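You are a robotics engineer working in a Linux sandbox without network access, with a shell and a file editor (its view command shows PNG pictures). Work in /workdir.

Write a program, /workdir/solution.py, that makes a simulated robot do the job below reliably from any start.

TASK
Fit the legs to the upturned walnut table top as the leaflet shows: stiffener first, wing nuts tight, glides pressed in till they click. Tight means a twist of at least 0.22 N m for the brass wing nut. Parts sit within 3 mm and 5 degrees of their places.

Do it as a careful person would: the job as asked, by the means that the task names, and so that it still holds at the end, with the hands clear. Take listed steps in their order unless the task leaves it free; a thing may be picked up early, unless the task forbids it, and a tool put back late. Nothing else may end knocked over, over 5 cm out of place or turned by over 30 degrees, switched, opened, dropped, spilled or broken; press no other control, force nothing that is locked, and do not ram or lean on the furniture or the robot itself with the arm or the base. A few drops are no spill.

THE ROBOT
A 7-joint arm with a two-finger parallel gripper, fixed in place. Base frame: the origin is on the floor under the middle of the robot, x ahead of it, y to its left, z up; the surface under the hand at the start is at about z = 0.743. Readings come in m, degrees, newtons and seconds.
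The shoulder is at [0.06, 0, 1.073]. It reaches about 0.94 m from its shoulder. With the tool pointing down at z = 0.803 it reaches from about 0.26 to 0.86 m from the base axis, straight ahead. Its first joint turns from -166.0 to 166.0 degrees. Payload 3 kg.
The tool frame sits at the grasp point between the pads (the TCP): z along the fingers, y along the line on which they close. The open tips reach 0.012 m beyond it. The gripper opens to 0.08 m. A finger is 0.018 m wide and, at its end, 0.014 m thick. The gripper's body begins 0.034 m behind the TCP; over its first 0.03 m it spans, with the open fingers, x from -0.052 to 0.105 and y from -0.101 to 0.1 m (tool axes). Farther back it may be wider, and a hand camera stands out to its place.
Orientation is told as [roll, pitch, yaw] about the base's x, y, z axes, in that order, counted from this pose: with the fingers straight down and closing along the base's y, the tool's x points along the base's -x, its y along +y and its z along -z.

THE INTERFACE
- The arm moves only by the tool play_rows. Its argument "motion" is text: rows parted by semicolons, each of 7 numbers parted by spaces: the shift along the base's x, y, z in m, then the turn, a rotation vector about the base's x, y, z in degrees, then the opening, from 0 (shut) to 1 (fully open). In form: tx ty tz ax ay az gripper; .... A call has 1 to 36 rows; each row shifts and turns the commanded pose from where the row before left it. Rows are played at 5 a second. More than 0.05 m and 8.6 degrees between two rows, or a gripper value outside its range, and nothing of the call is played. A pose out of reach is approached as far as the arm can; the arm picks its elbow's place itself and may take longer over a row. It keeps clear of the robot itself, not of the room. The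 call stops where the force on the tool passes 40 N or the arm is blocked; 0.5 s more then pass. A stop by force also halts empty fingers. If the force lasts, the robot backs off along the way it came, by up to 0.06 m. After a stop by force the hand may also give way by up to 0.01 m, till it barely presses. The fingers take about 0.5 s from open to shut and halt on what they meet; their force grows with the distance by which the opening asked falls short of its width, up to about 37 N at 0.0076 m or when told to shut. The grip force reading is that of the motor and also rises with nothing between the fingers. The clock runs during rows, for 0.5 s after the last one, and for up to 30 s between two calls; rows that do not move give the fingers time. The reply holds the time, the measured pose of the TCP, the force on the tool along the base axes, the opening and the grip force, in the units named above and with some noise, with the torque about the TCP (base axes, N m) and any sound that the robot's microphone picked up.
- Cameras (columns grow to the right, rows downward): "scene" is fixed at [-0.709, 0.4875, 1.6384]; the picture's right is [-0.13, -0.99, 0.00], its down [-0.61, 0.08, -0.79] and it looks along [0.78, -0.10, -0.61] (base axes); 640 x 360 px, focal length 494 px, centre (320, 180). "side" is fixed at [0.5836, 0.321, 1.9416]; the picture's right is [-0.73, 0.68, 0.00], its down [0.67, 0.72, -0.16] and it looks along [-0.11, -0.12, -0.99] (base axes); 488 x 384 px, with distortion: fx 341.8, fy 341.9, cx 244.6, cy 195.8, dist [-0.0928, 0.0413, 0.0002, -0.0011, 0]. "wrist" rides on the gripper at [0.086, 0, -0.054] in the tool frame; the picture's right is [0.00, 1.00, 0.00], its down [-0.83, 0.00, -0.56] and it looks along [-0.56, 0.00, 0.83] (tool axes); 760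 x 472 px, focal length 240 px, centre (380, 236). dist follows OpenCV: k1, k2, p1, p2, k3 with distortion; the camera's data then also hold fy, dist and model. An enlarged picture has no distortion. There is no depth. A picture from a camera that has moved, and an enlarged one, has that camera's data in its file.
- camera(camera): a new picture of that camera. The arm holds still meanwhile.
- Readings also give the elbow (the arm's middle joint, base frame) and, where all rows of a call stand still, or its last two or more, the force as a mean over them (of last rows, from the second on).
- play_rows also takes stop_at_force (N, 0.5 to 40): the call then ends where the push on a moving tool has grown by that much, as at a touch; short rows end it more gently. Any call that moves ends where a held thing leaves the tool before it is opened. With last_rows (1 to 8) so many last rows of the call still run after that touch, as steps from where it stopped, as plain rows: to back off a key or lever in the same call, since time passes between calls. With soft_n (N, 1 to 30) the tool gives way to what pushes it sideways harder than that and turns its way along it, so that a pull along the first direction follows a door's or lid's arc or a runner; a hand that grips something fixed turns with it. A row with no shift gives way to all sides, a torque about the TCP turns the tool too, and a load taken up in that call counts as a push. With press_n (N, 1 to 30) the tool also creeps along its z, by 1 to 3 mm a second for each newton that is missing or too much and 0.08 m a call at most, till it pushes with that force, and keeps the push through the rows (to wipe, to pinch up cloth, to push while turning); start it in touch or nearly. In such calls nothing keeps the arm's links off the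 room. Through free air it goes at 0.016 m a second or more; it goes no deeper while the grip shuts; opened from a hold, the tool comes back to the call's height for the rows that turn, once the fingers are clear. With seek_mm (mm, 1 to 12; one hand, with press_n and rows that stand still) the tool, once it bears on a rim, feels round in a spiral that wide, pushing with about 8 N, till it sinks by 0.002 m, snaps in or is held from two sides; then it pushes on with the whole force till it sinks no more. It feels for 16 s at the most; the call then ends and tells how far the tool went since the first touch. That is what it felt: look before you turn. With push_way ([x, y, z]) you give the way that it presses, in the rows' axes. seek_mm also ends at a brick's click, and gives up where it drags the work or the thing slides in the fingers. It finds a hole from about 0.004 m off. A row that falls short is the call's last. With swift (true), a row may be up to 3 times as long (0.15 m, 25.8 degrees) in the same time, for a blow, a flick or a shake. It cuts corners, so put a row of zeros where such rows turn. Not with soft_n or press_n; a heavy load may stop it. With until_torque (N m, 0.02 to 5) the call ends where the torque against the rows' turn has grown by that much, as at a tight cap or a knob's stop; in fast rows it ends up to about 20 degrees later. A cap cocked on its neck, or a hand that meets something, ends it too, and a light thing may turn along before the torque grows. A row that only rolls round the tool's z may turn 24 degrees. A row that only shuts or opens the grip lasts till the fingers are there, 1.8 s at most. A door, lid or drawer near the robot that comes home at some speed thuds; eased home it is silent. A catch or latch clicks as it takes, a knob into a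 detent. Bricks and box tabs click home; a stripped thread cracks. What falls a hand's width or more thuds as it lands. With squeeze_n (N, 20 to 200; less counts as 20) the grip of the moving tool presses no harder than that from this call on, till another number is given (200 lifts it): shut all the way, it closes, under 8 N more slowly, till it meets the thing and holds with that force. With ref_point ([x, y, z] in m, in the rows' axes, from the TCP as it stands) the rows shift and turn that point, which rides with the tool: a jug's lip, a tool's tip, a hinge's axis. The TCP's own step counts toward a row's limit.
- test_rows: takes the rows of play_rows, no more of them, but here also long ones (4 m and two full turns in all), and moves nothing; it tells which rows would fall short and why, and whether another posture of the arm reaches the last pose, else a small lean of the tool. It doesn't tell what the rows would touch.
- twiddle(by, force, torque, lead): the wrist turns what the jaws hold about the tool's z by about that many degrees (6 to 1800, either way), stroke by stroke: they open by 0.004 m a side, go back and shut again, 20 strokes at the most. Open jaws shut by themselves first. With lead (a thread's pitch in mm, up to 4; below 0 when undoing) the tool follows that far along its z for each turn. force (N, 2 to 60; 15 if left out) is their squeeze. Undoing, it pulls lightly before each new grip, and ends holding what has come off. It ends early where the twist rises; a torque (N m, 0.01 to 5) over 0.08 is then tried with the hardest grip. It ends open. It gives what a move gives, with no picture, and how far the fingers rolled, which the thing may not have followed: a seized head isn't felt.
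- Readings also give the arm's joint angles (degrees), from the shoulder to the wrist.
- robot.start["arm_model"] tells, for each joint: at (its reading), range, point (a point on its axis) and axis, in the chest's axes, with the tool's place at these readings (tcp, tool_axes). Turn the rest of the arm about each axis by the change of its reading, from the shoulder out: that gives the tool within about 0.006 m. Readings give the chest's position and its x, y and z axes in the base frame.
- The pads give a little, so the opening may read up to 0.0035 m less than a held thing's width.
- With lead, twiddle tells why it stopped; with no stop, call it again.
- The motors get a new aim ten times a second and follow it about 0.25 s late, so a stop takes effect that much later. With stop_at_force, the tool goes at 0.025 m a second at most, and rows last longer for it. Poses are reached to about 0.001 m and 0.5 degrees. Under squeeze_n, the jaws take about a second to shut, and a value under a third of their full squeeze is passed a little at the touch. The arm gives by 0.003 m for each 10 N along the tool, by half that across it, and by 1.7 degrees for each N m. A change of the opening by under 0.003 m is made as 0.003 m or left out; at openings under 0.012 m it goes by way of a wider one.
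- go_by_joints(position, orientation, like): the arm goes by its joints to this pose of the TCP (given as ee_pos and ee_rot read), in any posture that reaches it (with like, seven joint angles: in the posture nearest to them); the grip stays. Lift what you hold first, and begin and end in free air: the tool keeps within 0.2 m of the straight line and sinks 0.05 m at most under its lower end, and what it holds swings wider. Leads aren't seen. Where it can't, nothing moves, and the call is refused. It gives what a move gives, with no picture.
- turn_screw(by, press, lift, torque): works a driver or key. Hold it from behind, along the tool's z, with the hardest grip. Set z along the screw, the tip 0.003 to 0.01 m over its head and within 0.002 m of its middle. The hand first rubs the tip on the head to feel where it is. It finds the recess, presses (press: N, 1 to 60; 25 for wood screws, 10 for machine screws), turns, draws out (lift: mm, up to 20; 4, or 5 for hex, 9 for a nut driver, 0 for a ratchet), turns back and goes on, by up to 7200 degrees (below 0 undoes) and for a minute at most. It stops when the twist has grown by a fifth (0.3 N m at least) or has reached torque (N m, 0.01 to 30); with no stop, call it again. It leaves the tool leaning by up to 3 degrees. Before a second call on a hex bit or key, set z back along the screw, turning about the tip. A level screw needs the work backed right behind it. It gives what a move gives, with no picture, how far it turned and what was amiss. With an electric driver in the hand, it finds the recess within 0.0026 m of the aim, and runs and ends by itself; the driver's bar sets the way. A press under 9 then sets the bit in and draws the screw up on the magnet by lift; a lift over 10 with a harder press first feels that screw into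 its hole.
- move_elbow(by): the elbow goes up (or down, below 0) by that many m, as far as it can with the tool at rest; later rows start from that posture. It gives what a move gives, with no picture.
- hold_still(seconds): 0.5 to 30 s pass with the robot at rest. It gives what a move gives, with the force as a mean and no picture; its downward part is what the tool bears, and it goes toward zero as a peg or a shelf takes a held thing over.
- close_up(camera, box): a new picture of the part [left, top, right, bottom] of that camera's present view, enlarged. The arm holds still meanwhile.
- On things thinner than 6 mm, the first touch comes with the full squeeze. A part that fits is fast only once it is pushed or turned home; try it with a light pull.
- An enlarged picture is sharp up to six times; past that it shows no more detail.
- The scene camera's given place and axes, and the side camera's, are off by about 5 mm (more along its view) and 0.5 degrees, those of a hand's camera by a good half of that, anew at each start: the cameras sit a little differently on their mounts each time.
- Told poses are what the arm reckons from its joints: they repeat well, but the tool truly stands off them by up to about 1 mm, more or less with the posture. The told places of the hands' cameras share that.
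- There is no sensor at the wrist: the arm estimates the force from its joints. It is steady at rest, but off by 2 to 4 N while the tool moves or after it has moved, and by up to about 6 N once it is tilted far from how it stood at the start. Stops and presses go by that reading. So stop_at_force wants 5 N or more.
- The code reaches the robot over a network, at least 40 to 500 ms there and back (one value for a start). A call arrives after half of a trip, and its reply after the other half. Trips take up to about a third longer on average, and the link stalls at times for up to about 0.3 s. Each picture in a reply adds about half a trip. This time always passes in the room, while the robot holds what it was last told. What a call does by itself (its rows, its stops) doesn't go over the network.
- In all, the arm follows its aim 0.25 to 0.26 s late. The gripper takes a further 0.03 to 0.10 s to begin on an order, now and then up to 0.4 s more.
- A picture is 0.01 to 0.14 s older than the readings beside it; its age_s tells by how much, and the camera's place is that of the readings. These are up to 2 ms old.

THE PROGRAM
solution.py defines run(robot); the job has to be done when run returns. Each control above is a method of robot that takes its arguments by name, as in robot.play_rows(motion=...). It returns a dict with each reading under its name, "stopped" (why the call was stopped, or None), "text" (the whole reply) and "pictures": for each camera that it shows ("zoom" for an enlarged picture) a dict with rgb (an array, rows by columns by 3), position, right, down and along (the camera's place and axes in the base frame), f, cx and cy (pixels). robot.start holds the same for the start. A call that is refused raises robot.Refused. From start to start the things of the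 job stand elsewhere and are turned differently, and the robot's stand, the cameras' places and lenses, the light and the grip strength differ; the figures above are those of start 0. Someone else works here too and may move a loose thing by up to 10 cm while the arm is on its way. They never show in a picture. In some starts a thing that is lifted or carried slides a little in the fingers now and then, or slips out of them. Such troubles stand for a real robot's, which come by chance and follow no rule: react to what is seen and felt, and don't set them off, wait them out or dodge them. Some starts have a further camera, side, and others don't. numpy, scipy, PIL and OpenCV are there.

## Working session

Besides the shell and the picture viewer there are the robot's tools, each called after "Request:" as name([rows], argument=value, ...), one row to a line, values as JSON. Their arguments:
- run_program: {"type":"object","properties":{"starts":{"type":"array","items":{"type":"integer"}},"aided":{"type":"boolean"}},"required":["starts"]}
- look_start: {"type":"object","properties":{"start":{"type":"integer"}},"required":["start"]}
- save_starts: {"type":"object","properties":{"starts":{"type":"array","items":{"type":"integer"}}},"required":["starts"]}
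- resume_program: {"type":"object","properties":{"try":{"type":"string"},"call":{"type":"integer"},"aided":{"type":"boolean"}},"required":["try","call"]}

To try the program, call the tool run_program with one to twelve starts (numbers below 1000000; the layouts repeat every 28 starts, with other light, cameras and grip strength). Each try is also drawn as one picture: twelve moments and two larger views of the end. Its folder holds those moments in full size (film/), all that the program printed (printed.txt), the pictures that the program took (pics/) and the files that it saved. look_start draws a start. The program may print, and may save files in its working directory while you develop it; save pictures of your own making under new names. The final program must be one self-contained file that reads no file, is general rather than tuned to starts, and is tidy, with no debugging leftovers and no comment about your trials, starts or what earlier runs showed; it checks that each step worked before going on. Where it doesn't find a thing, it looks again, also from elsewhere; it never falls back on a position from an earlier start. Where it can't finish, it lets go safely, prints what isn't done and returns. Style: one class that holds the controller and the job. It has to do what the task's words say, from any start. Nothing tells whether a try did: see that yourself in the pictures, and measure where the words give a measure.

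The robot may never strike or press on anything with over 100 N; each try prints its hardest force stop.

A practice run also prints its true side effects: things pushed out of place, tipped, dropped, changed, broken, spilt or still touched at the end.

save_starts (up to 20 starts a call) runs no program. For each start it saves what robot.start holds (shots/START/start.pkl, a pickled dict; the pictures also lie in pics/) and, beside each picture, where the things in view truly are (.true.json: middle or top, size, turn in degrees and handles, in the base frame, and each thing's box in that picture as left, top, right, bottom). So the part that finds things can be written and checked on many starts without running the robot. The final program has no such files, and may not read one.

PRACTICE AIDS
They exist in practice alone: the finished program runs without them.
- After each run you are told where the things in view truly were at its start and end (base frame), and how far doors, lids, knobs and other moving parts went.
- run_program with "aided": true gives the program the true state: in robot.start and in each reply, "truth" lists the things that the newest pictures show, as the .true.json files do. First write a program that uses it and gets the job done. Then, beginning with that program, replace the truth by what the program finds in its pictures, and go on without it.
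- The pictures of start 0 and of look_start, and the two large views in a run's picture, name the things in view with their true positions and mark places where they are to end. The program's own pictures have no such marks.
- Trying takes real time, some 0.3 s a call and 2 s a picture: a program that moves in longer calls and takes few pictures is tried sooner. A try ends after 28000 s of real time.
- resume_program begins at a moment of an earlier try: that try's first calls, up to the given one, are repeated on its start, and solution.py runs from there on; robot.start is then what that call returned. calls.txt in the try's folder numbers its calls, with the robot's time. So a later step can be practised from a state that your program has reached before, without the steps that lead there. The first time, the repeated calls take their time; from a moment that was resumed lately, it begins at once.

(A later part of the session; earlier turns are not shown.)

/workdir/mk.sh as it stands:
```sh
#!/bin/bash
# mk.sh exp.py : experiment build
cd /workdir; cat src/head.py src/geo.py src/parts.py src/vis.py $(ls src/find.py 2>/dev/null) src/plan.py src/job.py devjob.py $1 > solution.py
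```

```bash
cd /workdir && sed -n 1,430p src/job.py
```

```text
# ---------------------------------------------------------------- the controller and the job

MOUNT = pose((0.0861, 0, -0.0543), turn(Y, -34.216) @ turn(Z, 90))
PLAIN_LENS = Record(f=240.0, centre=np.array([380.0, 236.0]))
TOUCH, NUDGE, PRESSES, TWIST, STROKE_OPENING = 8, 12, (26, 34), 0.42, 0.052

# Where the hand stands to look over the bench: x and y in the bench's axes, and its yaw off their y.
STATIONS = [(0.0, -0.16, 0), (0.36, -0.16, 0), (-0.36, -0.16, 0)]
MORE_STATIONS = [(-0.2, -0.06, 40), (-0.45, -0.03, -40), (-0.2, -0.18, -70), (0.2, -0.18, 70), (0.45, -0.03, 40),
                 (0.2, -0.06, -40), (0.0, -0.03, 130)]

# What is enlarged to line a part up with its seat.
LANDMARKS = {**{kind: [CORNERS[kind]] for kind in SMALL},
             "stiffener": [corners_of((side * 0.06, -0.045, 0), (side * 0.155, 0.045, 0.02)) for side in (-1, 1)],
             "frame": [CORNERS["frame"], *(corners_of((-0.025, side * 0.02, 0), (0.025, side * 0.06, 0.02))
                                           for side in (-1, 1))]}

# How a part may have slid (m), swung, sagged and spun (degrees) between the fingers.
SLIPS = {"stiffener": ((0,), range(-20, 21), (0,), (0,)),
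         "frame": ((0, 0.014, 0.028), range(-10, 11, 2), range(-8, 9, 2), (0,)),
         **{kind: ((0,), range(-45, 46, 3), (0,), range(-18, 19, 9) if kind == "nut" else (0,)) for kind in SMALL}}


class Setback(Exception):
    """A step did not work out and has to be tried again."""


class TableFitter:
    def __init__(self, robot):
        self.robot, self.reading = robot, robot.start
        self.aim, self.opening, self.mount = self.hand, self.width, MOUNT
        self.things, self.seats, self.shunned, self.last_seen = [], seats_in_order(), [], {}
        self.walnut, self.plane, self.outline = None, None, np.zeros((0, 2))
        self.cargo, self.held, self.held_width = None, None, 0.0

    # ------------------------------------------------------------ what is known

    @property
    def hand(self):
        attitude = Rotation.from_euler("xyz", self.reading["ee_rot"], degrees=True).as_matrix()
        return pose(self.reading["ee_pos"], attitude @ FINGERS_DOWN)

    @property
    def width(self):
        return self.reading["gripper_width"]

    @property
    def top(self):
        return self.things[0].place

    @property
    def bench(self):
        return self.top[2, 3] - TOP_HEIGHT

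    def all_of(self, *kinds):
        return [thing for thing in self.things if thing.kind in kinds]

    def loose(self, *kinds):
        taken = [self.cargo, *(seat.part for seat in self.seats)]
        return [thing for thing in self.all_of(*kinds) if not any(thing is other for other in taken)]

    def missing(self, *kinds):
        return sum(COUNTS.get(kind, 1) - len(self.all_of(kind)) for kind in kinds)

    def note(self, kind, place):
        self.things.append(Record(kind=kind, place=place, taken_from=None))

    def forget(self, thing):
        """Give up a thing's pose; from now on things of its kind may lie anyhow."""
        self.things = [other for other in self.things if other is not thing]
        self.last_seen[thing.kind] = middle_of(thing)

    def lies_on_top(self, thing):
        return thing is not self.cargo and np.all(np.abs(apply(inverse(self.top), middle_of(thing))[:2]) < (0.2, 0.145))

    def shift_top(self, place):
        """Take note that the top has moved to this place, with all that lies on it."""
        change = place @ inverse(self.top)
        for thing in list(filter(self.lies_on_top, self.things)):
            thing.place = change @ thing.place

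    def host_of(self, seat):
        return seat.host.part if seat.host else self.things[0]

    def place_of(self, seat):
        return self.host_of(seat).place @ seat.place

    def lies_in(self, thing, seat):
        sideways, upward = misfit(thing.kind, thing.place, self.place_of(seat))
        return sideways < 0.006 and -0.003 < upward < ENTRIES[seat.kind].rest + 0.0025

    def chart(self, without=None, ends=True, more=()):
        """The heights of all that stands on the bench; past the bench's ends there may be walls."""
        standing = [thing for thing in (*self.things, *more) if thing is not self.cargo and thing is not without]
        clouds = [apply(thing.place, SKINS[thing.kind]) for thing in standing]
        if ends and len(self.outline):
            clouds.append(apply(self.plane, [(x, y, 0.6) for y in np.arange(-0.3, 0.45, CELL) for x in
                                             (self.outline[:, 0].min() - 0.045, self.outline[:, 0].max() + 0.045)]))
        return chart_of(clouds, self.bench, self.shunned)

    # ------------------------------------------------------------ moving

    def rows_through(self, way):
        rows, aim = [], self.aim
        for target in way:
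            change = change_between(aim, target)
            change = np.r_[change[:3].round(4), change[3:].round(1)]
            aim = nudged(aim, change)
            rows.append(" ".join(f"{value:.4f}" for value in (*change, min(1.0, self.opening / OPEN))))
        return "; ".join(rows), aim

    def play(self, way, **options):
        """Take the hand through these poses; tells why it was stopped, if it was."""
        for first in range(0, len(way), 36):
            motion, self.aim = self.rows_through(way[first:first + 36])
            self.reading = self.robot.play_rows(motion=motion, **options)
            stopped, gap = self.reading["stopped"], change_between(self.aim, self.hand)
            if not stopped and (np.linalg.norm(gap[:3]) > 0.008 or np.linalg.norm(gap[3:]) > 5):
                stopped = "the arm has fallen short"
            if stopped or "press_n" in options:
                self.aim = self.hand
            if self.cargo:
                self.cargo.place = self.hand @ self.held
                if self.width < 0.001 or "left the tool" in (stopped or ""):
                    self.forget(self.cargo)
                    self.cargo = None
                    raise Setback("the part has slipped out of the fingers")
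            if stopped:
                return stopped
        return None

    def follow(self, way, **options):
        """Take the hand through poses that should be free; a stop that wasn't asked for is a setback."""
        stopped = self.play(way, **options)
        if stopped and "asked" not in stopped:
            self.shunned.append(way[-1])
            raise Setback(stopped)

    def move(self, target, step=0.02, **options):
        return self.play(way_between(self.aim, target, step) + [target], **options)

    def rise(self, height, step=0.01):
        return self.move(shifted(self.aim, height * Z), step)

    def lower(self, target, step=0.002):
        """Go down to the target gently, ending at a touch; tells how far above it the hand has stayed."""
        self.move(target, step, stop_at_force=TOUCH)
        return self.hand[2, 3] - target[2, 3]

    def grip(self, opening):
        self.opening = opening
        self.play([self.aim] * 2)

    def resync(self):
        """In free air, take a lasting gap between the commanded and the measured pose into account."""
        gap = change_between(self.aim, self.hand)
        gap[:3] *= np.abs(gap[:3]) > 0.00055
        gap[3:] *= np.abs(gap[3:]) > 0.4
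        self.aim = nudged(self.aim, gap)
        return gap.any()

    def settle(self, target):
        """Come down on a pose in free air, more exactly than a plain move does."""
        for _ in range(4):
            self.follow(way_between(self.aim, shifted(target, 0.004 * Z), 0.01) + [target] * 3)
            if not self.resync():
                break

    def travel(self, target, onward=None):
        """Go over everything on the bench to the target, if the arm reaches it and onward; parts are carried low."""
        chart = self.chart(ends=False)
        skin = finger_skin(max(self.width, self.opening))
        if self.cargo:
            part = apply(self.held, SKINS[self.cargo.kind][::5])
            skin = np.vstack([skin, part + 0.08 * np.linalg.norm(part[:, :2], axis=1)[:, None] * Z])
        hands = [self.aim, *map(clear_of_shoulder, way_between(self.aim, target, 0.012, 4.0)), target]
        needed, steps = [lifted_clear(chart, hand, skin)[2, 3] for hand in hands], np.arange(len(hands))
        heights = (needed - (0.009 if self.cargo else 0.0) * np.maximum(0, np.abs(steps[:, None] - steps) - 2)).max(axis=1)
        up, *across, over = (shifted(hand, (height - hand[2, 3]) * Z) for hand, height in zip(hands, heights))
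        way = [up, up, *across[1:-1:2], over, over, over, target, target, target]
        self.check_reach([up, *across[5::8], over, target] + [onward] * (onward is not None))
        self.follow([hand for start, end in zip([self.aim, *way], way) for hand in way_between(start, end, 0.035)])
        self.resync()

    def stand_at(self, hand):
        """Open the fingers and go to look from this pose, or from as much higher as there is room."""
        self.opening = OPEN
        self.travel(lifted_clear(self.chart(), clear_of_shoulder(hand), finger_skin(OPEN)))

    def station(self, x, y, yaw):
        return hand_at(apply(self.plane, (x, y, 0.29)), heading(self.plane[:3, 1]) + yaw)

    def unwind(self):
        """Bring the elbow back over the arm, high above the bench, if it has drifted sideways."""
        if abs(self.reading["joint angles"][2]) < 28:
            return
        way = heading(self.top[:3, 3] - SHOULDER)
        spot = SHOULDER + 0.56 * toward(way)
        try:
            self.travel(hand_at(spot, way))
        except Setback:
            self.rise(spot[2] - self.aim[2, 3], 0.02)
        with suppress(self.robot.Refused):
            self.reading = self.robot.go_by_joints(position=spot.tolist(), orientation=[0, 0, way],
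                                                   like=[way, 0, 0, 116, 0, 62, 0])
            self.aim = self.hand

    def check_reach(self, way):
        if "fall short" in self.robot.test_rows(motion=self.rows_through(way)[0])["text"]:
            self.shunned.append(way[-1])
            raise Setback("the arm doesn't reach there")

    # ------------------------------------------------------------ looking

    def wrist_view(self, picture):
        view = view_of(picture)
        view.hand, view.camera = self.hand, self.hand @ self.mount
        view.blinds = placed(inverse(self.mount), hand_solids(self.width))
        return view

    def look(self, points=None):
        """A picture from the wrist camera, enlarged round these points if there are any."""
        if points is None:
            return self.wrist_view(self.robot.camera(camera="wrist")["pictures"]["wrist"])
        size = 2 * PLAIN_LENS.centre
        spots = np.clip(pixels_of(PLAIN_LENS, apply(inverse(self.hand @ self.mount), points)), 0, size)
        half = np.clip((np.ptp(spots, axis=0) / size).max() * 0.6 + 0.015, 1 / 12, 0.5) * size
        middle = np.clip((spots.min(axis=0) + spots.max(axis=0)) / 2, half, size - half)
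        frame = np.r_[middle - half, middle + half].round().astype(int).tolist()
        return self.wrist_view(self.robot.close_up(camera="wrist", box=frame)["pictures"]["zoom"])

    def masked(self, view, without=None, *kinds):
        """The view together with the known things, of these kinds if any are named, that may hide something in it."""
        solids = [solid for thing in (self.all_of(*kinds) if kinds else self.things) if thing is not without
                  for solid in placed(inverse(view.camera) @ thing.place, SHAPES[thing.kind].solids)]
        return Record(**{**vars(view), "blinds": view.blinds + solids})

    def best_of(self, view, fits):
        """Of several fits, the one that agrees best with the view's edges and colours; None if none does well."""
        for fit in fits:
            fit.merit = fit.support * (fit.support > 0.5)
            if fit.kind in COUNTS:
                match = colour_match(view, fit.kind, fit.place, self.walnut)
                sound = (match.shown > 0.12 and fit.support > 0.58 and match.overlap + 2 * fit.support > 1.65
                         and (fit.kind in SMALL or match.overlap > 0.25))
                fit.merit = sound * (fit.support + match.overlap / 2)
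        return max((fit for fit in fits if fit.merit), key=lambda fit: fit.merit, default=None)

    def locate(self, kind, views, groups, reach, step):
        """The pose of the top, the holder or the leaflet near a guess from one of the groups, or None."""
        fit = self.best_of(views[0], [fit for guesses in groups for fit in
                                      fits_of(views, kind, guesses, reach, step, (step, step, 0.001, 0, 0, 4), 2)])
        return fit and fit.place

    def resting_guesses(self, kind, attitudes, view, blob):
        """The ways in which a part may lie on the surfaces that the line of sight to a blob meets."""
        eye, spot = view.camera[:3, 3], blob[:3, 3]
        beds = {round(self.bench + height, 4) for height in (0, RIDGE_HEIGHT * (kind == "washer"))}
        for thing in self.all_of("top", "holder", "frame") if kind in SMALL else self.all_of("top"):
            beds |= {round(solid.corners[:, 2].max() + 0.001 * (thing.kind == "top"), 4)
                     for solid in placed(thing.place, SHAPES[thing.kind].solids)
                     if solid.bears and hidden(eye + 1.3 * (spot - eye)[None], eye, [solid], -0.008)[0]}
        guesses = []
        for bed, (rotation, period) in product(beds, attitudes):
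            height = apply(resting(kind, rotation, spot, bed), CENTRES[kind])[2]
            centre = eye + (spot - eye) * (height - eye[2]) / (spot[2] - eye[2])
            yaws = range(0, period, 12) if kind in SMALL else heading(blob[:3, 0]) + np.arange(-4.5, 5, 1.5)
            lengthwise = blob[:3, int(kind == "frame")]
            guesses += [resting(kind, turn(Z, yaw) @ rotation, centre + shift * lengthwise, bed)
                        for yaw in yaws for shift in ((0,) if kind in SMALL else (-0.05, 0, 0.05))]
        return guesses

    def identify(self, kinds, blob, hints=(), without=None):
        """Enlarge a spot and find which of these kinds of part lies there, and how; None if none does."""
        small, fallen = kinds[0] in SMALL, [kind for kind in kinds if kind in self.last_seen]
        half = 0.024 if small else 0.13 * ("frame" in fallen)
        plain = self.look(blob[:3, 3] + corners_of((-half,) * 3, (half,) * 3) if half else apply(blob, CORNERS[kinds[0]]))
        view = self.masked(plain, without)
        reach, step, slack = (0.012, 0.001, (0.0007, 1.5, 1.5, 6)) if small else (0.028, 0.002, (0.0003, 0.2, 0.2, 3))
        fits = [fit for kind in kinds for fit in fits_of([view], kind, self.resting_guesses(kind, RESTS[kind], view, blob),
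                                                         reach, step, (step, step, *slack), 6) if not buried(view, fit)]
        if hints:
            fits += fits_of([view], kinds[0], hints, 0.004, 0.0007, (step, step, *slack), 3)
        for kind in fallen:
            if max((fit.support for fit in fits), default=0) < 0.8:
                guesses = (self.resting_guesses(kind, ASKEW[kind], view, blob) if kind in ASKEW else fallen_frames(
                    self.masked(plain, without, kind), self.plane, self.outline, self.walnut, blob[:3, 3]))
                loose = (2 * step, 2 * step, 2 * step, 5, 5, 6)
                fits += [fit for fit in fits_of([view], kind, guesses, reach, step, loose, 8)
                         if colour_match(view, kind, fit.place, self.walnut).overlap > 0.5 and not buried(view, fit)]
        others = [middle_of(thing) for thing in self.all_of(*kinds) if thing is not without]
        return self.best_of(view, [fit for fit in fits if all(np.linalg.norm(middle_of(fit) - other) > 0.012
                                                              for other in others)])

    def refind(self, thing, seat=None):
        """Measure anew how a thing lies, maybe in a seat at this pose; forgets it if it is no longer there."""
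        blob = pose(middle_of(thing), thing.place[:3, :3]) if thing.kind in SMALL else shifted(thing.place, 0.005 * Z)
        fit = self.identify([thing.kind], blob, [thing.place, *(() if seat is None else poses_in(thing.kind, seat))], thing)
        if fit:
            thing.place = fit.place
        else:
            self.forget(thing)
        return bool(fit)

    def scan(self, view):
        """Check the loose parts nearby against a picture, and look in it for those that are missing."""
        for thing in self.loose(*COUNTS):
            match = colour_match(self.masked(view, thing), thing.kind, thing.place, self.walnut)
            nearby = np.linalg.norm(middle_of(thing) - view.camera[:3, 3]) < 0.42
            if nearby and match.shown > 0.6 and match.overlap < 0.45:
                self.refind(thing)
        if self.missing("leaflet"):
            self.find_leaflet([view])
        for kinds in (["frame"], ["stiffener"], ["nut"], ["washer", "glide"]):
            for sought in filter(self.missing, kinds):
                blobs = blobs_of(sought, self.masked(view), self.plane, self.outline, self.walnut,
                                 self.last_seen.get(sought))
                for blob in blobs[:self.missing(*kinds) + 1 + (sought in self.last_seen)]:
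                    fit = self.missing(sought) and self.identify(kinds, blob)
                    if fit and self.missing(fit.kind):
                        self.note(fit.kind, fit.place)
        self.find_holder()

    def find_leaflet(self, views):
        views = [self.masked(view) for view in views]
        groups = [[self.top @ level((x, 0.24, -TOP_HEIGHT), yaw) for yaw in range(-30, 31, 2)]
                  for x in (-0.2, -0.1, 0, 0.1, 0.2)]
        place = self.locate("leaflet", views, groups, 0.07, 0.005)
        if place is not None and colour_match(views[0], "leaflet", place, self.walnut).overlap > 0.5:
            self.note("leaflet", place)

    def find_holder(self):
        """The holder has the bench's colour, so it is sought under the washers that lie on its ridge."""
        washers = np.array([thing.place[:3, 3] for thing in self.loose("washer")
                            if abs(thing.place[2, 3] - self.bench - RIDGE_HEIGHT) < 0.003]).reshape(-1, 3)
        for holder in self.all_of("holder"):
            if np.any(np.abs(apply(inverse(holder.place), washers)[:, :2] - (0.028, 0)) > (0.012, 0.125)):
                self.forget(holder)
        if not self.missing("holder") or not len(washers):
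            return
        middle = washers.mean(axis=0)
        yaws = range(0, 360, 3)
        if len(washers) > 1:
            yaws = heading(washers[-1] - washers[0]) + np.array([-91, -90, -89, 89, 90, 91])
        guesses = [level((*middle[:2], self.bench), yaw) @ pose((-0.028, y, 0))
                   for yaw in yaws for y in np.arange(-0.09, 0.1, 0.03)]
        view = self.look(np.vstack([apply(guess, CORNERS["holder"]) for guess in guesses]))
        place = self.locate("holder", [self.masked(view)], [guesses], 0.006, 0.0015)
        if place is not None:
            self.note("holder", place)

    def survey(self, *kinds):
        """Look over the bench from one station after another till nothing of these kinds is missing."""
        stations = sorted(STATIONS, key=lambda spot: np.linalg.norm((self.station(*spot) - self.aim)[:3, 3]))
        for x, y, yaw in stations + MORE_STATIONS:
            if not self.missing(*kinds):
                break
            try:
                self.stand_at(self.station(x, y, yaw))
            except Setback:
                continue
            view = self.look()
            if not yaw:
                corners = np.vstack([self.outline, bench_outline(self.masked(view), self.plane, self.walnut)])
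                self.outline = corners[ConvexHull(corners).vertices] if len(corners) > 2 else corners
            self.scan(view)

    def find_top(self, guesses):
        """Look down on each guess in turn, and then all round, till the top is in view."""
        around = [pose(SHOULDER + 0.55 * toward(yaw)) for yaw in (0, 45, 90, -45, -90)]
        self.rise(max(0.0, BENCH + 0.36 - self.aim[2, 3]), 0.025)
        for guess in guesses + around:
            way = (guess[:3, 3] - SHOULDER) * (1, 1, 0)
            spot = SHOULDER + unit(way) * np.clip(np.linalg.norm(way) - 0.1, 0.38, 0.6)
            self.move(hand_at((*spot[:2], BENCH + 0.36), heading(way)), 0.035)
            self.play([self.aim])
            view = self.look()
            rough = top_guesses([view])[0]
            place = self.locate("top", [view], [[rough @ level((0, 0, 0), yaw) for yaw in range(-15, 16, 2)]], 0.06, 0.004)
            if place is not None:
                colours, shown = floor_plan(view, place, (0.19, 0.13), 0.004)
                self.walnut = np.median(colours[shown], axis=0)
                return place @ level((0, 0, 0), 180 * (place[:3, 1] @ way < 0)), view
        raise Setback("the table top is nowhere to be seen")

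    def check_top(self):
        """Look whether the top is still where it was."""
        self.stand_at(self.station(*STATIONS[0]))
        view = self.masked(self.look(), self.things[0])
        near = fit_pose([view], "top", self.top, (0.001, 0.001, 0, 0, 0, 0.3), (3, 2, 2))
        far = fits_of([view], "top", [self.top @ level((0, 0, 0), yaw) for yaw in range(-30, 31, 2)], 0.1, 0.004,
                      (0.004, 0.004, 0, 0, 0, 2), 2)
        near.support += 0.05
        fit = self.best_of(view, [near, *far])
        if fit and np.abs(apply(fit.place, STUDS) - apply(self.top, STUDS)).max() > 0.003:
            self.shift_top(fit.place)
            for thing in filter(self.lies_on_top, self.loose(*SMALL)):
                self.forget(thing)

    def inspect(self, seat):
        """Look whether a part that is missing lies in this seat."""
        place = self.place_of(seat)
        self.stand_at(best_press(self.chart(), place[:3, 3] + 0.08 * Z) if seat.kind in SMALL else side_on(place))
        self.note(seat.kind, place)
        self.refind(self.things[-1], place)

    def feel_top(self):
        """Touch the top with the fingertips to learn its height."""
        spot = apply(self.top, (0, -0.06, TIP + 0.010))
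        self.opening = 0.02
        self.travel(hand_at(spot, heading(spot - SHOULDER)))
        if self.lower(shifted(self.aim, -0.024 * Z), 0.0004) < 0.003:
            raise Setback("the fingers haven't met the table top")
        self.top[2, 3] = self.hand[2, 3] - TIP
        self.opening = OPEN

    def calibrate(self):
        """Find how the wrist camera sits on the hand, and the top exactly, from views all round the studs."""
        views = []
        for x, yaws in ((-0.145, (-60, 30, 120)), (0.145, (120, 30, -60))):
            spot = apply(self.top, (x, 0, 0))
            for yaw in yaws:
                self.travel(hand_at(spot + (0.125 if yaw == 30 else 0.155) * Z, heading(spot - SHOULDER) + yaw))
                views.append(self.look(spot + corners_of((-0.05, -0.05, 0), (0.05, 0.05, STUD_HEIGHT))))
                if yaw == 30:
                    views.append(self.look())

        def staged(change, view):
            camera = view.hand @ self.mount @ nudged(np.eye(4), change[6:])
            return SHAPES["top"], inverse(camera) @ nudged(self.top, change[:6])
```

```bash
cd /workdir && sed -n 431,839p src/job.py; cat devjob.py
```

```text
        slack = (0.003, 0.003, 0, 0.1, 0.1, 1, 0.003, 0.003, 0.004, 0.4, 0.4, 0.4)
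        change, support = fit_edges(views, staged, slack, (30, 30, 20, 20, 12, 8, 8, 5, 3, 2, 2))
        self.mount = self.mount @ nudged(np.eye(4), change[6:])
        self.things[0].place = nudged(self.top, change[:6])
        return support > 0.7 and views[2::4]

    def get_bearings(self):
        pictures = self.robot.start["pictures"]
        place, view = self.find_top(top_guesses([view_of(pictures["scene"]), self.wrist_view(pictures["wrist"])]))
        self.things = []
        self.note("top", place)
        self.feel_top()
        views = self.calibrate() or self.calibrate()
        if not views:
            raise Setback("the wrist camera's pictures don't agree with the table top")
        self.plane = self.top @ pose((0, 0.08, 0.01 - TOP_HEIGHT))
        self.find_leaflet([Record(**{**vars(each), "camera": each.hand @ self.mount}) for each in (view, *views)])
        self.survey(*COUNTS, "leaflet", "holder")

    def check_cargo(self, views):
        """Measure how the held part sits between the fingers; tells whether it could be made out."""
        thing, pivot = self.cargo, self.hand @ pose(rotation=turn(X, 90))
        views = [self.masked(view, thing) for view in views]
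        bar = thing.kind == "stiffener"
        slack = (0.001 * (not bar), 0.001, 0.0003, 1.5, 1.5, 3)
        fits = [fit_pose(views, thing.kind, thing.place, (0, 0, 0.0003, 0, 1.5, 0) if bar else slack,
                         (20, 12, 8, 5, 3, 2), pivot)]
        fits[0].support += 0.1
        if fits[0].support < 0.93:
            guesses = [self.hand @ pose(slide * Z, turn(Y, swing) @ turn(X, sag)) @ self.held @ level(0 * Z, spin)
                       for slide, swing, sag, spin in product(*SLIPS[thing.kind])]
            fits += fits_of(views, thing.kind, guesses, 0.0084, 0.0007, slack, 6, pivot)
        fit = self.best_of(views[0], fits)
        if fit:
            thing.place, self.held = fit.place, inverse(self.hand) @ fit.place
        return bool(fit)

    def close_looks(self, *places):
        """Enlarged pictures of the held part and of the poses that it is to take."""
        return [self.look(np.vstack([apply(place, points) for place in (self.cargo.place, *places)]))
                for points in LANDMARKS[self.cargo.kind]]

    # ------------------------------------------------------------ handling

    def free_drops(self, thing):
        return drops_onto(thing, self.top, self.chart(thing), self.seats[0].done)

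    def grip_for(self, thing, seat, near=None):
        """The best grip to bring a thing to that seat or, without one, to a free spot on the top; or None."""
        drops = drops_into(thing.kind, self.place_of(seat)) if seat else self.free_drops(thing)
        return best_grip(thing, self.chart(), self.chart(thing), drops, *((self.aim, 0.003) if near is None else (near, 0.1)))

    def drop_for(self, drops, former=None):
        """The best way to let go of the held part, keeping to a former one while that still serves."""
        chart = self.chart()
        drop = (former and best_drop(chart, self.held, self.held_width, [former])
                or best_drop(chart, self.held, self.held_width, drops(self.held)))
        if not drop:
            raise Setback("there is no room to let go of the part as it is held")
        return drop

    def approach(self, thing, seat, grip):
        """Come over a thing, looking twice on the way, and tell the grip for it as it lies now."""
        missing = self.missing(*COUNTS)
        for attempt in range(4):
            if thing.kind == "stiffener":
                self.stand_at(side_on(thing.place))
            else:
                self.opening = grip.opening if attempt else OPEN
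                height = 0.04 if attempt else max(0.06, self.bench + 0.15 - grip.hand[2, 3])
                self.travel(shifted(grip.hand, height * Z), grip.hand)
            if attempt:
                self.refind(thing)
            else:
                self.scan(self.look())
            if self.missing(*COUNTS) > missing or not any(thing is other for other in self.things):
                raise Setback("a part is no longer where it was")
            former, grip = grip, self.grip_for(thing, seat, grip.hand)
            if not grip:
                raise Setback("the part can't be taken as it lies")
            if attempt and alike(former.hand, grip.hand):
                return grip
        raise Setback("the pictures disagree on how the part lies")

    def take(self, thing, seat, grip):
        grip = self.approach(thing, seat, grip)
        self.opening = grip.opening
        self.travel(shifted(grip.hand, 0.035 * Z), grip.hand)
        self.settle(shifted(grip.hand, 0.03 * Z))
        blocked = self.lower(shifted(grip.hand, 0.004 * Z), 0.004) > 0.003
        blocked = blocked or self.lower(shifted(grip.hand, -grip.deeper * Z), 0.001) > 0.002 + grip.deeper
        if not blocked:
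            self.grip(grip.pinch.width + 0.004)
            self.grip(0.0)
        if blocked or not -0.005 < self.width - grip.pinch.width < 0.002:
            self.shunned.append(grip.hand)
            self.grip(grip.opening)
            raise Setback("the fingers haven't got hold of the part")
        closing = self.hand[:3, 1]
        aside = (self.hand[:3, 3] - apply(thing.place, grip.pinch.point)) @ closing
        self.cargo, self.held_width, thing.taken_from = thing, grip.pinch.width, thing.place
        self.held = inverse(self.hand) @ shifted(grip.part, aside * closing)
        self.rise(0.02, 0.005)

    def release(self):
        """Open the fingers just enough, draw them off and tell what they held."""
        thing, self.cargo = self.cargo, None
        self.grip(self.held_width + 0.007)
        self.rise(0.03, 0.006)
        self.opening = OPEN
        self.rise(0.03)
        if thing.kind == "stiffener":
            self.stand_at(side_on(thing.place))
        return thing

    def set_down(self):
        """Put the held part on a free spot of the top or, failing that, back where it lay."""
        def drops(held):
            return [*free(held), Record(place=self.cargo.taken_from, least=0.0005, most=0.014, cost=45.0)]

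        free = self.free_drops(self.cargo)
        drop = self.drop_for(drops)
        self.travel(shifted(drop.place, 0.035 * Z) @ inverse(self.held), drop.place @ inverse(self.held))
        if self.check_cargo(self.close_looks()):
            drop = self.drop_for(drops, drop)
            self.travel(shifted(drop.place, (drop.height + 0.012) * Z) @ inverse(self.held))
        self.lower(shifted(drop.place, drop.height * Z) @ inverse(self.held), 0.0015)
        self.shunned.append(self.aim)
        if not self.refind(self.release()):
            raise Setback("the part hasn't stayed where it was set down")

    def sweep_for(self, thing):
        """The best way to push a small part to a freer place, but not towards the bench's edge; or None."""
        def inland(shift):
            spot = apply(inverse(self.plane), middle_of(thing) + shift)[:2]
            return cv2.pointPolygonTest(np.float32(self.outline), spot.tolist(), True)

        shifts = [length * toward(heading(self.top[:3, 0]) + yaw) for length in (0.04, 0.1) for yaw in range(0, 360, 15)]
        shifts = [shift for shift in shifts if inland(shift) > min(0.04, inland(0) - 0.003)]
        return best_sweep(thing, self.chart(), self.chart(thing), shifts)

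    def push(self, thing, way):
        """Push a part that can't be taken as it lies; it has to be found anew afterwards."""
        self.opening = way.opening
        self.travel(shifted(way.start, 0.03 * Z), way.start)
        self.shunned.append(way.start)
        if self.lower(way.start) < 0.004:
            self.move(way.end, 0.002, stop_at_force=TOUCH)
            self.move(shifted(self.aim, 0.2 * (way.start - self.aim)[:3, 3]))
        self.forget(thing)
        raise Setback(f"a {thing.kind} had to be pushed")

    def sighted(self, host, views, least):
        """A fit of the top or a frame close to its known pose, if the views give it that much support."""
        views = sorted((self.masked(view, host) for view in views),
                       key=lambda view: -in_sight(SHAPES[host.kind], inverse(view.camera) @ host.place, view).sum())
        slack = (0.0007, 0.0007, 0.0002, 0, 0, 0.1)
        near = fit_pose(views, host.kind, host.place, slack, (10, 7, 5, 3, 2))
        near.support += 0.06
        fit = max([near, *fits_of(views, host.kind, [host.place], 0.006, 0.0005, slack, 1)], key=lambda fit: fit.support)
        return fit if fit.support > least else None

    def line_up(self, seat):
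        """Hold the part over its seat and measure both in the same pictures; tells the drop."""
        drops, host, drop = drops_into(seat.kind, self.place_of(seat)), self.host_of(seat), None
        for _ in range(4):
            drop = self.drop_for(drops, drop)
            hand = drop.place @ inverse(self.held)
            self.travel(hovering(self.chart(), seat.kind, hand), shifted(hand, drop.height * Z))
            views = self.close_looks(drop.place)
            if not self.check_cargo(views):
                raise Setback("the held part can't be made out")
            if seat.kind == "frame" and inverse(self.held)[2, 3] > LEG_HEIGHT - 0.014:
                raise Setback("the frame is sliding out of the fingers")
            drop = self.drop_for(drops, drop)
            change = change_between(hand, drop.place @ inverse(self.held))
            if np.linalg.norm(change[:3]) < 0.006 and np.linalg.norm(change[3:]) < 5:
                break
        fit = self.sighted(host, views, 0.45) or self.sighted(host, [self.look()], 0.3)
        if not fit:
            raise Setback("the seat isn't to be seen under the part")
        drop.place = fit.place @ inverse(host.place) @ drop.place
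        shift = (fit.place - host.place)[:3, 3] * (1, 1, 0)
        if seat.host:
            host.place = shifted(host.place, shift)
        elif np.linalg.norm(shift) > 0.0025:
            self.shift_top(shifted(self.top, shift))
        return drop

    def insert(self, seat):
        """Lower the held part into its seat, and let go once it is seen to have entered."""
        way = ENTRIES[seat.kind]
        for aside in (0 * X, 0 * X, *(0.001 * toward(yaw) for yaw in (0, 120, 240))):
            drop = self.line_up(seat)
            hand = shifted(drop.place, aside) @ inverse(self.held)
            self.settle(shifted(hand, (way.entry + 0.004) * Z))
            height = drop.height + self.lower(shifted(hand, drop.height * Z), 0.0015)
            if seat.kind in SMALL and height > way.entry - 0.0025:
                self.play([self.aim] * 2, press_n=TOUCH, seek_mm=3, push_way=[0, 0, -1])
            self.check_cargo(self.close_looks())
            sideways, upward = misfit(seat.kind, self.cargo.place, drop.place)
            if sideways < 0.003 and upward < drop.height + 0.004:
                break
            slope = self.cargo.place[2, 0] - drop.place[2, 0]
            if seat.kind == "stiffener" and abs(slope) > 0.004:
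                self.held = self.held @ pose((0.0035 * np.sign(slope), 0, 0))
            self.rise(0.015, 0.005)
        else:
            raise Setback("the part doesn't go into its seat")
        yaw = heading(self.top[:3, :3].T @ self.cargo.place[:3, 0])
        rested = drop.place @ level((0, 0, way.rest), yaw - heading(self.top[:3, :3].T @ drop.place[:3, 0]))
        thing = self.release()
        thing.place = rested
        if not (self.refind(thing, drop.place) and self.lies_in(thing, seat)):
            raise Setback("the part isn't in its seat")

    # ------------------------------------------------------------ fastening

    def check_seated(self, seat):
        """Back off, look at the part in this seat and tell how far it still stands above its place."""
        thing, home = seat.part, self.place_of(seat)
        self.rise(0.025)
        self.opening = OPEN
        self.rise(0.03)
        if not (self.refind(thing, pose((*thing.place[:2, 3], home[2, 3]))) and self.lies_in(thing, seat)):
            seat.part = None
            raise Setback(f"the {seat.kind} is no longer in its seat")
        return thing.place[2, 3] - home[2, 3]

    def spin(self, nut, orbit):
        """Run a wing nut down its stud by pushing its wings round with one finger; tells whether it resisted."""
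        first = np.argmin([abs(wrap(point.bearing - heading(nut.place[:3, 1]), 180)) for point in orbit])
        hands = [point.hand for point in orbit[first:] + orbit[:first]]
        self.opening = OPEN
        self.travel(shifted(hands[0], 0.025 * Z), hands[0])
        self.lower(hands[0], 0.004)
        return bool(self.play((hands[1:] + hands[:1]) * 7, stop_at_force=NUDGE))

    def swing(self, nut, lean, first, last, **options):
        """Turn the hand round a nut from one yaw to another."""
        yaws = np.linspace(first, last, int(abs(last - first) / 7.5) + 2)
        way = [turning_hand(nut.place[:3, 3], yaw, lean) for yaw in yaws]
        self.follow(way_between(self.aim, way[0]) + way[1:] + way[-1:], **options)

    def twist(self):
        """The torque with which the shut fingers turn the nut clockwise."""
        return self.reading["torque"][2]

    def wrench(self, nut, lane, start):
        """Turn a gripped wing nut along a lane; tells whether it resisted with the full twist."""
        twists = [self.twist()]
        if twists[0] < TWIST:
            self.swing(nut, lane.lean, start, lane.last, until_torque=0.3)
            twists = [self.twist()]
        yaw = start + wrap(heading(-self.aim[:3, 0]) - start + 170) - 170
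        while twists[-1] < TWIST + 0.15 and (len(twists) < 2 or np.mean(twists[-2:]) < TWIST):
            if yaw < lane.last - 3:
                return False
            step = 2 if twists[-1] > 0.15 else 3
            self.swing(nut, lane.lean, yaw, yaw - step)
            twists, yaw = twists + [self.twist()], yaw - step
        return True

    def stroke(self, nut):
        """Grip a wing nut, turn it as far as the hand has room and let go; tells whether it is tight."""
        lanes = lanes_at(self.chart(nut), nut.place[:3, 3])
        if not lanes:
            self.shunned.clear()
            raise Setback("the hand has no room to turn the wing nut")
        lane, start = best_stroke(lanes, heading(nut.place[:3, 0]))
        hand = turning_hand(nut.place[:3, 3], start, lane.lean)
        self.opening = STROKE_OPENING
        self.travel(shifted(hand, 0.025 * Z), hand)
        self.settle(hand)
        self.grip(0.0)
        try:
            return self.width > 0.01 and self.wrench(nut, lane, start)
        finally:
            self.grip(STROKE_OPENING)

    def tighten(self, seat):
        """Turn a wing nut till it sits on its washer and resists with the full twist."""
        nut, resisted = seat.part, False
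        gap = nut.place[2, 3] - self.place_of(seat)[2, 3]
        for _ in range(20):
            self.unwind()
            orbit = gap > 0.0022 and not resisted and best_orbit(self.chart(nut), nut.place[:3, 3] - gap * Z)
            resisted, tight = (self.spin(nut, orbit), False) if orbit else (False, self.stroke(nut))
            gap = self.check_seated(seat)
            if tight and gap < 0.003:
                return
        raise Setback("the wing nut doesn't get tight")

    def press(self, seat):
        """Press a glide home with the shut fingers."""
        hand = best_press(self.chart(seat.part), apply(seat.part.place, (0, 0, 0.021)))
        self.opening = 0.0
        self.travel(shifted(hand, 0.012 * Z), shifted(hand, -0.003 * Z))
        for force in PRESSES:
            self.move(shifted(hand, 0.002 * Z), 0.004)
            self.move(shifted(hand, -0.022 * Z), 0.001, stop_at_force=force)
            clicked = "snap" in str(self.reading.get("heard"))
            if clicked:
                break
        if self.check_seated(seat) > 0.0017 and not clicked:
            raise Setback("the glide hasn't clicked home")

    # ------------------------------------------------------------ the job

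    def in_the_way(self, seat):
        """The loose parts that lie on a seat."""
        skin = apply(self.place_of(seat), SKINS[seat.kind])
        return [thing for thing in self.loose(*COUNTS)
                if depth_in(chart_of([apply(thing.place, SKINS[thing.kind])], self.bench, []), skin, NEAR) > 0.001]

    def shut_in(self, seat):
        """The small parts that could no longer be taken once the frames are on, if this seat is a frame's."""
        frames = [Record(kind="frame", place=self.place_of(other)) for other in self.seats if other.kind == "frame"]
        return [thing for thing in self.loose(*SMALL) if seat.kind == "frame"
                and distance_to(Record(kind="frame", place=self.place_of(seat)), thing.place[:3, 3]) < 0.3
                and not grips_on(thing, self.chart(more=frames), self.chart(thing, more=frames))]

    def fetch(self, seat):
        """Bring a part into this seat or, while that can't be done, move whatever helps towards it."""
        blockers = self.in_the_way(seat)
        wanted = blockers or sorted(self.loose(seat.kind), key=lambda part: distance_to(part, self.place_of(seat)[:3, 3]))
        fitting = [thing for thing in wanted if thing.kind == seat.kind and len(blockers) < 2
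                   and (thing.kind != "frame" or tilt_of(thing.place) < 25)]
        gaps = [(min(distance_to(thing, middle_of(part)) for part in wanted), thing)
                for thing in self.loose(*COUNTS) if thing.kind != seat.kind and thing.taken_from is None]
        neighbours = [thing for gap, thing in sorted(gaps, key=lambda entry: entry[0]) if gap < 0.1]
        for things, goal in ((self.shut_in(seat), None), (fitting, seat), (wanted, None), (neighbours, None)):
            for thing in things:
                way = things is wanted and best_tipping(thing, self.chart(thing))
                if way:
                    return self.push(thing, way)
                grip = self.grip_for(thing, goal)
                if grip:
                    self.take(thing, goal, grip)
                    return self.insert(seat) if goal else self.set_down()
        for thing in wanted:
            way = thing.kind in SMALL and self.sweep_for(thing)
            if way:
                return self.push(thing, way)
        for thing in wanted:
            self.forget(thing)
        raise Setback(f"the hand can't get at the {wanted[0].kind}")

    def advance(self, seat):
        """Do the next thing that a seat needs."""
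        self.unwind()
        if not seat.part:
            seat.part = next((thing for thing in self.loose(seat.kind) if self.lies_in(thing, seat)), None)
        if seat.part:
            if seat.kind == "frame":
                seat.part.place = seat.part.place @ level((0, 0, 0), 180 * (seat.part.place[:3, 0] @ self.top[:3, 0] < 0))
            elif seat.kind == "nut":
                self.tighten(seat)
            elif seat.kind == "glide":
                self.press(seat)
            seat.done = True
        elif not self.loose(seat.kind):
            raise Setback(f"no {seat.kind} is to be seen")
        else:
            self.fetch(seat)

    def recover(self):
        """After a setback: put down what is held, get clear, and look for what is missing."""
        if self.cargo:
            self.unwind()
            self.set_down()
        self.rise(max(0.02, self.bench + 0.12 - self.aim[2, 3]))
        self.grip(OPEN)
        self.scan(self.look())
        self.unwind()
        self.check_top()
        seat = next(seat for seat in self.seats if not seat.done)
        if self.missing(seat.kind) and not seat.part:
            self.inspect(seat)
        self.survey(*COUNTS)

    def persist(self, step, finished):
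        """Repeat a step, recovering from its setbacks, till it is finished; tells whether it got there."""
        troubled, setbacks = False, []
        for _ in range(24):
            try:
                if troubled and self.outline.size:
                    self.recover()
                troubled = False
                step()
            except (Setback, self.robot.Refused) as setback:
                print("Setback:", setback)
                troubled, setbacks = True, setbacks + [str(setback)]
            if finished() or len(setbacks) > 5 and len(set(setbacks[-6:])) == 1:
                break
        return bool(finished())

    def work(self):
        ready = self.persist(self.get_bearings, lambda: self.outline.size)
        for seat in self.seats:
            ready = ready and self.persist(lambda: self.advance(seat), lambda: seat.done)
        with suppress(Setback):
            if self.cargo:
                self.lower(shifted(self.aim, (self.bench - self.aim[2, 3]) * Z))
                self.release()
        self.rise(max(0.0, BENCH + 0.28 - self.aim[2, 3]))
        undone = [seat.kind for seat in self.seats if not seat.done]
        print("Not done: " + ", ".join(undone) if undone else "The legs are fitted.")


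import pickle,time,os,json,traceback
np.set_printoptions(precision=2,suppress=True,linewidth=200)
LOG=open('log.txt','w')
def log(*a): print(*a,file=LOG,flush=True)
MM=np.array([1e3,1e3,1e3,1,1,1])
class Counted:
    def __init__(s,robot): s.r=robot; s.n=0; s.start=robot.start; s.Refused=robot.Refused; s.seen=set()
    def __getattr__(s,k):
        def f(**a):
            s.n+=1
            try: r=getattr(s.r,k)(**a)
            except s.Refused as e: log(s.n,'REFUSED',k,e); raise
            if k=='test_rows':
                key=''.join(c for c in r['text'] if not c.isdigit())[:60]
                if key not in s.seen or 'short' in key: s.seen.add(key); log(s.n,'test',r['text'][:400])
            return r
        return f
def show(v,items,tag):
    im=np.ascontiguousarray((255*(v.rgb/255.)**0.7).astype(np.uint8))
    for kind,place in items:
        place=inverse(v.camera)@place; model=SHAPES[kind]
        s,n=drawn(model,place,v); m=in_sight(model,place,v)
        for p,q in zip(s[m],n[m]):
            t=q[::-1]*(1,-1)*2; cv2.line(im,tuple(((p-t)*16).astype(int)),tuple(((p+t)*16).astype(int)),(0,255,0),1,cv2.LINE_AA,4)
    cv2.putText(im,'%d %s'%(ME.robot.n,tag),(5,20),0,0.7,(255,255,0),2)
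    os.makedirs('dbg',exist_ok=True); cv2.imwrite('dbg/%04d_%s.jpg'%(ME.robot.n,tag),im[...,::-1])
_fits_of=fits_of
def fits_of(views,kind,guesses,*a,**k):
    F=_fits_of(views,kind,guesses,*a,**k)
    if ME.ctx=='line_up' and F and len(guesses)==1:
        log(ME.robot.n,'  host',kind,(change_between(guesses[0],F[0].place)*MM),'sup %.2f'%F[0].support)
        for i,v in enumerate(views): show(v,[(kind,F[0].place)],'host%d'%i)
    if ME.ctx=='read_nut' and F:
        b=max(F,key=lambda f:f.support); ME.nutfit=b
        if b.support<0.6: show(views[0],[(kind,b.place)],'readnut')
    return F
_misfit=misfit
def misfit(kind,place,seat):
    r=_misfit(kind,place,seat)
    if ME.ctx in('insert','press'): log(ME.robot.n,'  misfit %.1f up %.1f'%(r[0]*1e3,r[1]*1e3))
    return r
def traced(name,quiet=False):
    def f(self,*a,**k):
        old=self.ctx; self.ctx=name
        if not quiet: log(self.robot.n,'>>',name,*[x.kind for x in a if hasattr(x,'kind')],'t=%.0f'%(time.time()-self.t0))
        try: return getattr(TableFitter,name)(self,*a,**k)
        except Setback as e:
            if not hasattr(e,'told'): e.told=1; log(self.robot.n,'SETBACK in',name,e)
            raise
        finally: self.ctx=old
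    return f
class Dev(TableFitter):
    verbose=False; ctx=''; limit=99; setbacks=0
    def __init__(self,robot):
        global ME; ME=self; self.t0=time.time()
        super().__init__(Counted(robot))
    def rel(self,place):
        p=inverse(self.top)@place if self.things else place
        return '%s yaw %.0f tilt %.1f'%((p[:3,3]*1e3).round(1),heading(p[:3,0]),tilt_of(p))
    def say(self,tag=''):
        r=self.reading
        log(self.robot.n,tag,'pos',np.array(r['ee_pos'])*1e3,'F',np.array(r.get('mean force',r['force'])),'Tz',r['torque'][2],'w',r['gripper_width'],(r['stopped'] or '')[:90],r.get('heard') or '')
    def play(self,way,**k):
        try: s=super().play(way,**k)
        except Setback: self.say('LOST'); raise
        with open('joints.pkl','ab') as f: pickle.dump((self.robot.n,self.hand,self.reading['joint angles'],self.reading['elbow'],s),f)
        if s or self.verbose or self.reading.get('heard'): self.say('STOP' if s else '')
        return s
    def lower(self,target,*a):
        r=super().lower(target,*a)
        if abs(r)>0.001: log(self.robot.n,'  lower off',change_between(target,self.hand)*MM,'F',np.array(self.reading['force']))
        return r
    def best_of(self,view,fits):
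        b=super().best_of(view,fits)
        if fits:
            def ov(f): return colour_match(view,f.kind,f.place,self.walnut) if self.walnut is not None else Record(shown=0,overlap=0)
            C=sorted(fits,key=lambda f:(-f.merit,-f.support)); f=C[0]; c=ov(f)
            o=[g for g in C if g.kind!=f.kind or abs(tilt_of(g.place)-tilt_of(f.place))>15 or np.linalg.norm(g.place[:3,3]-f.place[:3,3])>0.003][:1]
            where=self.rel(f.place) if self.ctx!='check_cargo' else 'slip %s'%(change_between(self.held,inverse(self.hand)@f.place)*MM)
            log(self.robot.n,'  ',self.ctx,f.kind,'OK' if b else 'NO',where,'sup %.2f shown %.2f ovl %.2f'%(f.support,c.shown,c.overlap),*['| 2nd %s %.2f %.2f tilt %.0f'%(g.kind,g.support,ov(g).overlap,tilt_of(g.place)) for g in o])
            show(view,[(f.kind,f.place)],self.ctx+'_'+f.kind+('_ok' if b else '_no'))
        else: log(self.robot.n,'  ',self.ctx,'no fits'); show(view,[],self.ctx+'_none')
        return b
    def wrist_view(self,p):
        v=super().wrist_view(p)
        with open('views.pkl','ab') as f: pickle.dump(dict(n=self.robot.n,hand=v.hand,camera=v.camera,width=self.width,things=self.things,held=self.held),f)
        return v
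    def grip(self,o):
        super().grip(o)
        if o==0 and self.ctx=='take': self.say('  shut')
    def forget(self,thing): log(self.robot.n,'forget',thing.kind,self.rel(thing.place)); super().forget(thing)
    def calibrate(self):
        s=super().calibrate(); log('calib',change_between(np.eye(4),inverse(MOUNT)@self.mount)*MM,bool(s),self.top[:3,3]*1e3); return s
    def take(self,thing,goal,g):
        log(self.robot.n,'MOVE',thing.kind,self.rel(thing.place),'seat' if goal else 'STAGE','lean %.0f cost %.1f w %.3f'%(angle_between(g.hand[:3,2],-Z),g.cost,g.pinch.width),g.pinch.point)
        return traced('take')(self,thing,goal,g)
    def push(self,thing,way):
        log(self.robot.n,'PUSH',thing.kind,self.rel(thing.place),'open',way.opening,'by',self.top[:3,:3].T@(way.end-way.start)[:3,3]*1e3)
        return traced('push')(self,thing,way)
    def advance(self,seat):
        self.save('c%04d'%self.robot.n)
        try: super().advance(seat)
        except Setback as e:
            if not hasattr(e,'told'): log(self.robot.n,'SETBACK',e)
            raise
    def stroke(self,nut):
        self.tw=[]; w=heading(nut.place[:3,0]); l,y=best_stroke(lanes_at(self.chart(nut),nut.place[:3,3]),w)
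        r=super().stroke(nut); log(self.robot.n,'  stroke lean',l.lean,'lag %.0f room %.0f'%((w-y+15)%180-15,y-l.last),'T',np.array(self.tw),'w',self.ww); return r
    def shift_top(self,place):
        log(self.robot.n,'TOP shifted',change_between(self.top,place)*MM); super().shift_top(place)
    def unwind(self):
        j=self.reading['joint angles']; super().unwind()
        if j is not self.reading['joint angles']: log(self.robot.n,'unwind',np.array(j),np.array(self.reading['joint angles']))
    tw=[]; ww=0
    def twist(self):
        t=super().twist(); self.tw=self.tw+[t]; self.ww=self.width; return t
    def recover(self):
        self.setbacks+=1
        if self.setbacks>self.limit: raise SystemError('too many setbacks')
        traced('recover')(self)
    def save(self,name):
        os.makedirs('st',exist_ok=True)
        pickle.dump({k:v for k,v in self.__dict__.items() if k not in('robot','reading','t0','limit','setbacks','get_bearings','nutfit','rng','prev')}|{'n':self.robot.n},open('st/'+name+'.pkl','wb'))
    def load(self,path):
        self.__dict__.update(pickle.load(open(path,'rb'))); self.robot.n=self.n; self.ctx=''
        self.__dict__.setdefault('last_seen',{})
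        for t in self.things: t.__dict__.setdefault('taken_from',None)
        if self.plane is None: self.plane=self.top @ pose((0, 0.08, 0.01 - TOP_HEIGHT))
for _n in ('insert','set_down','tighten','press','survey'): setattr(Dev,_n,traced(_n))
for _n in ('check_cargo','line_up','refind','scan','find_holder','find_leaflet','check_top','inspect'): setattr(Dev,_n,traced(_n,True))
def dev_run(robot,load=None,limit=8):
    c=Dev(robot); c.limit=limit
    if load: c.load(load); c.get_bearings=lambda: None
    try: c.work()
    except Exception: s=traceback.format_exc(); log(s); print(s[-200:])
    print('calls',c.robot.n,'setbacks',c.setbacks,'%.0fs'%(time.time()-c.t0)); log('END')
```

```bash
cd /workdir && ./mk.sh /tmp/injf.py && python -c "import ast;ast.parse(open('solution.py').read())" && nproc && ls runs | tail -3
```

```text
2
054_start19
054_start20
054_start21
```

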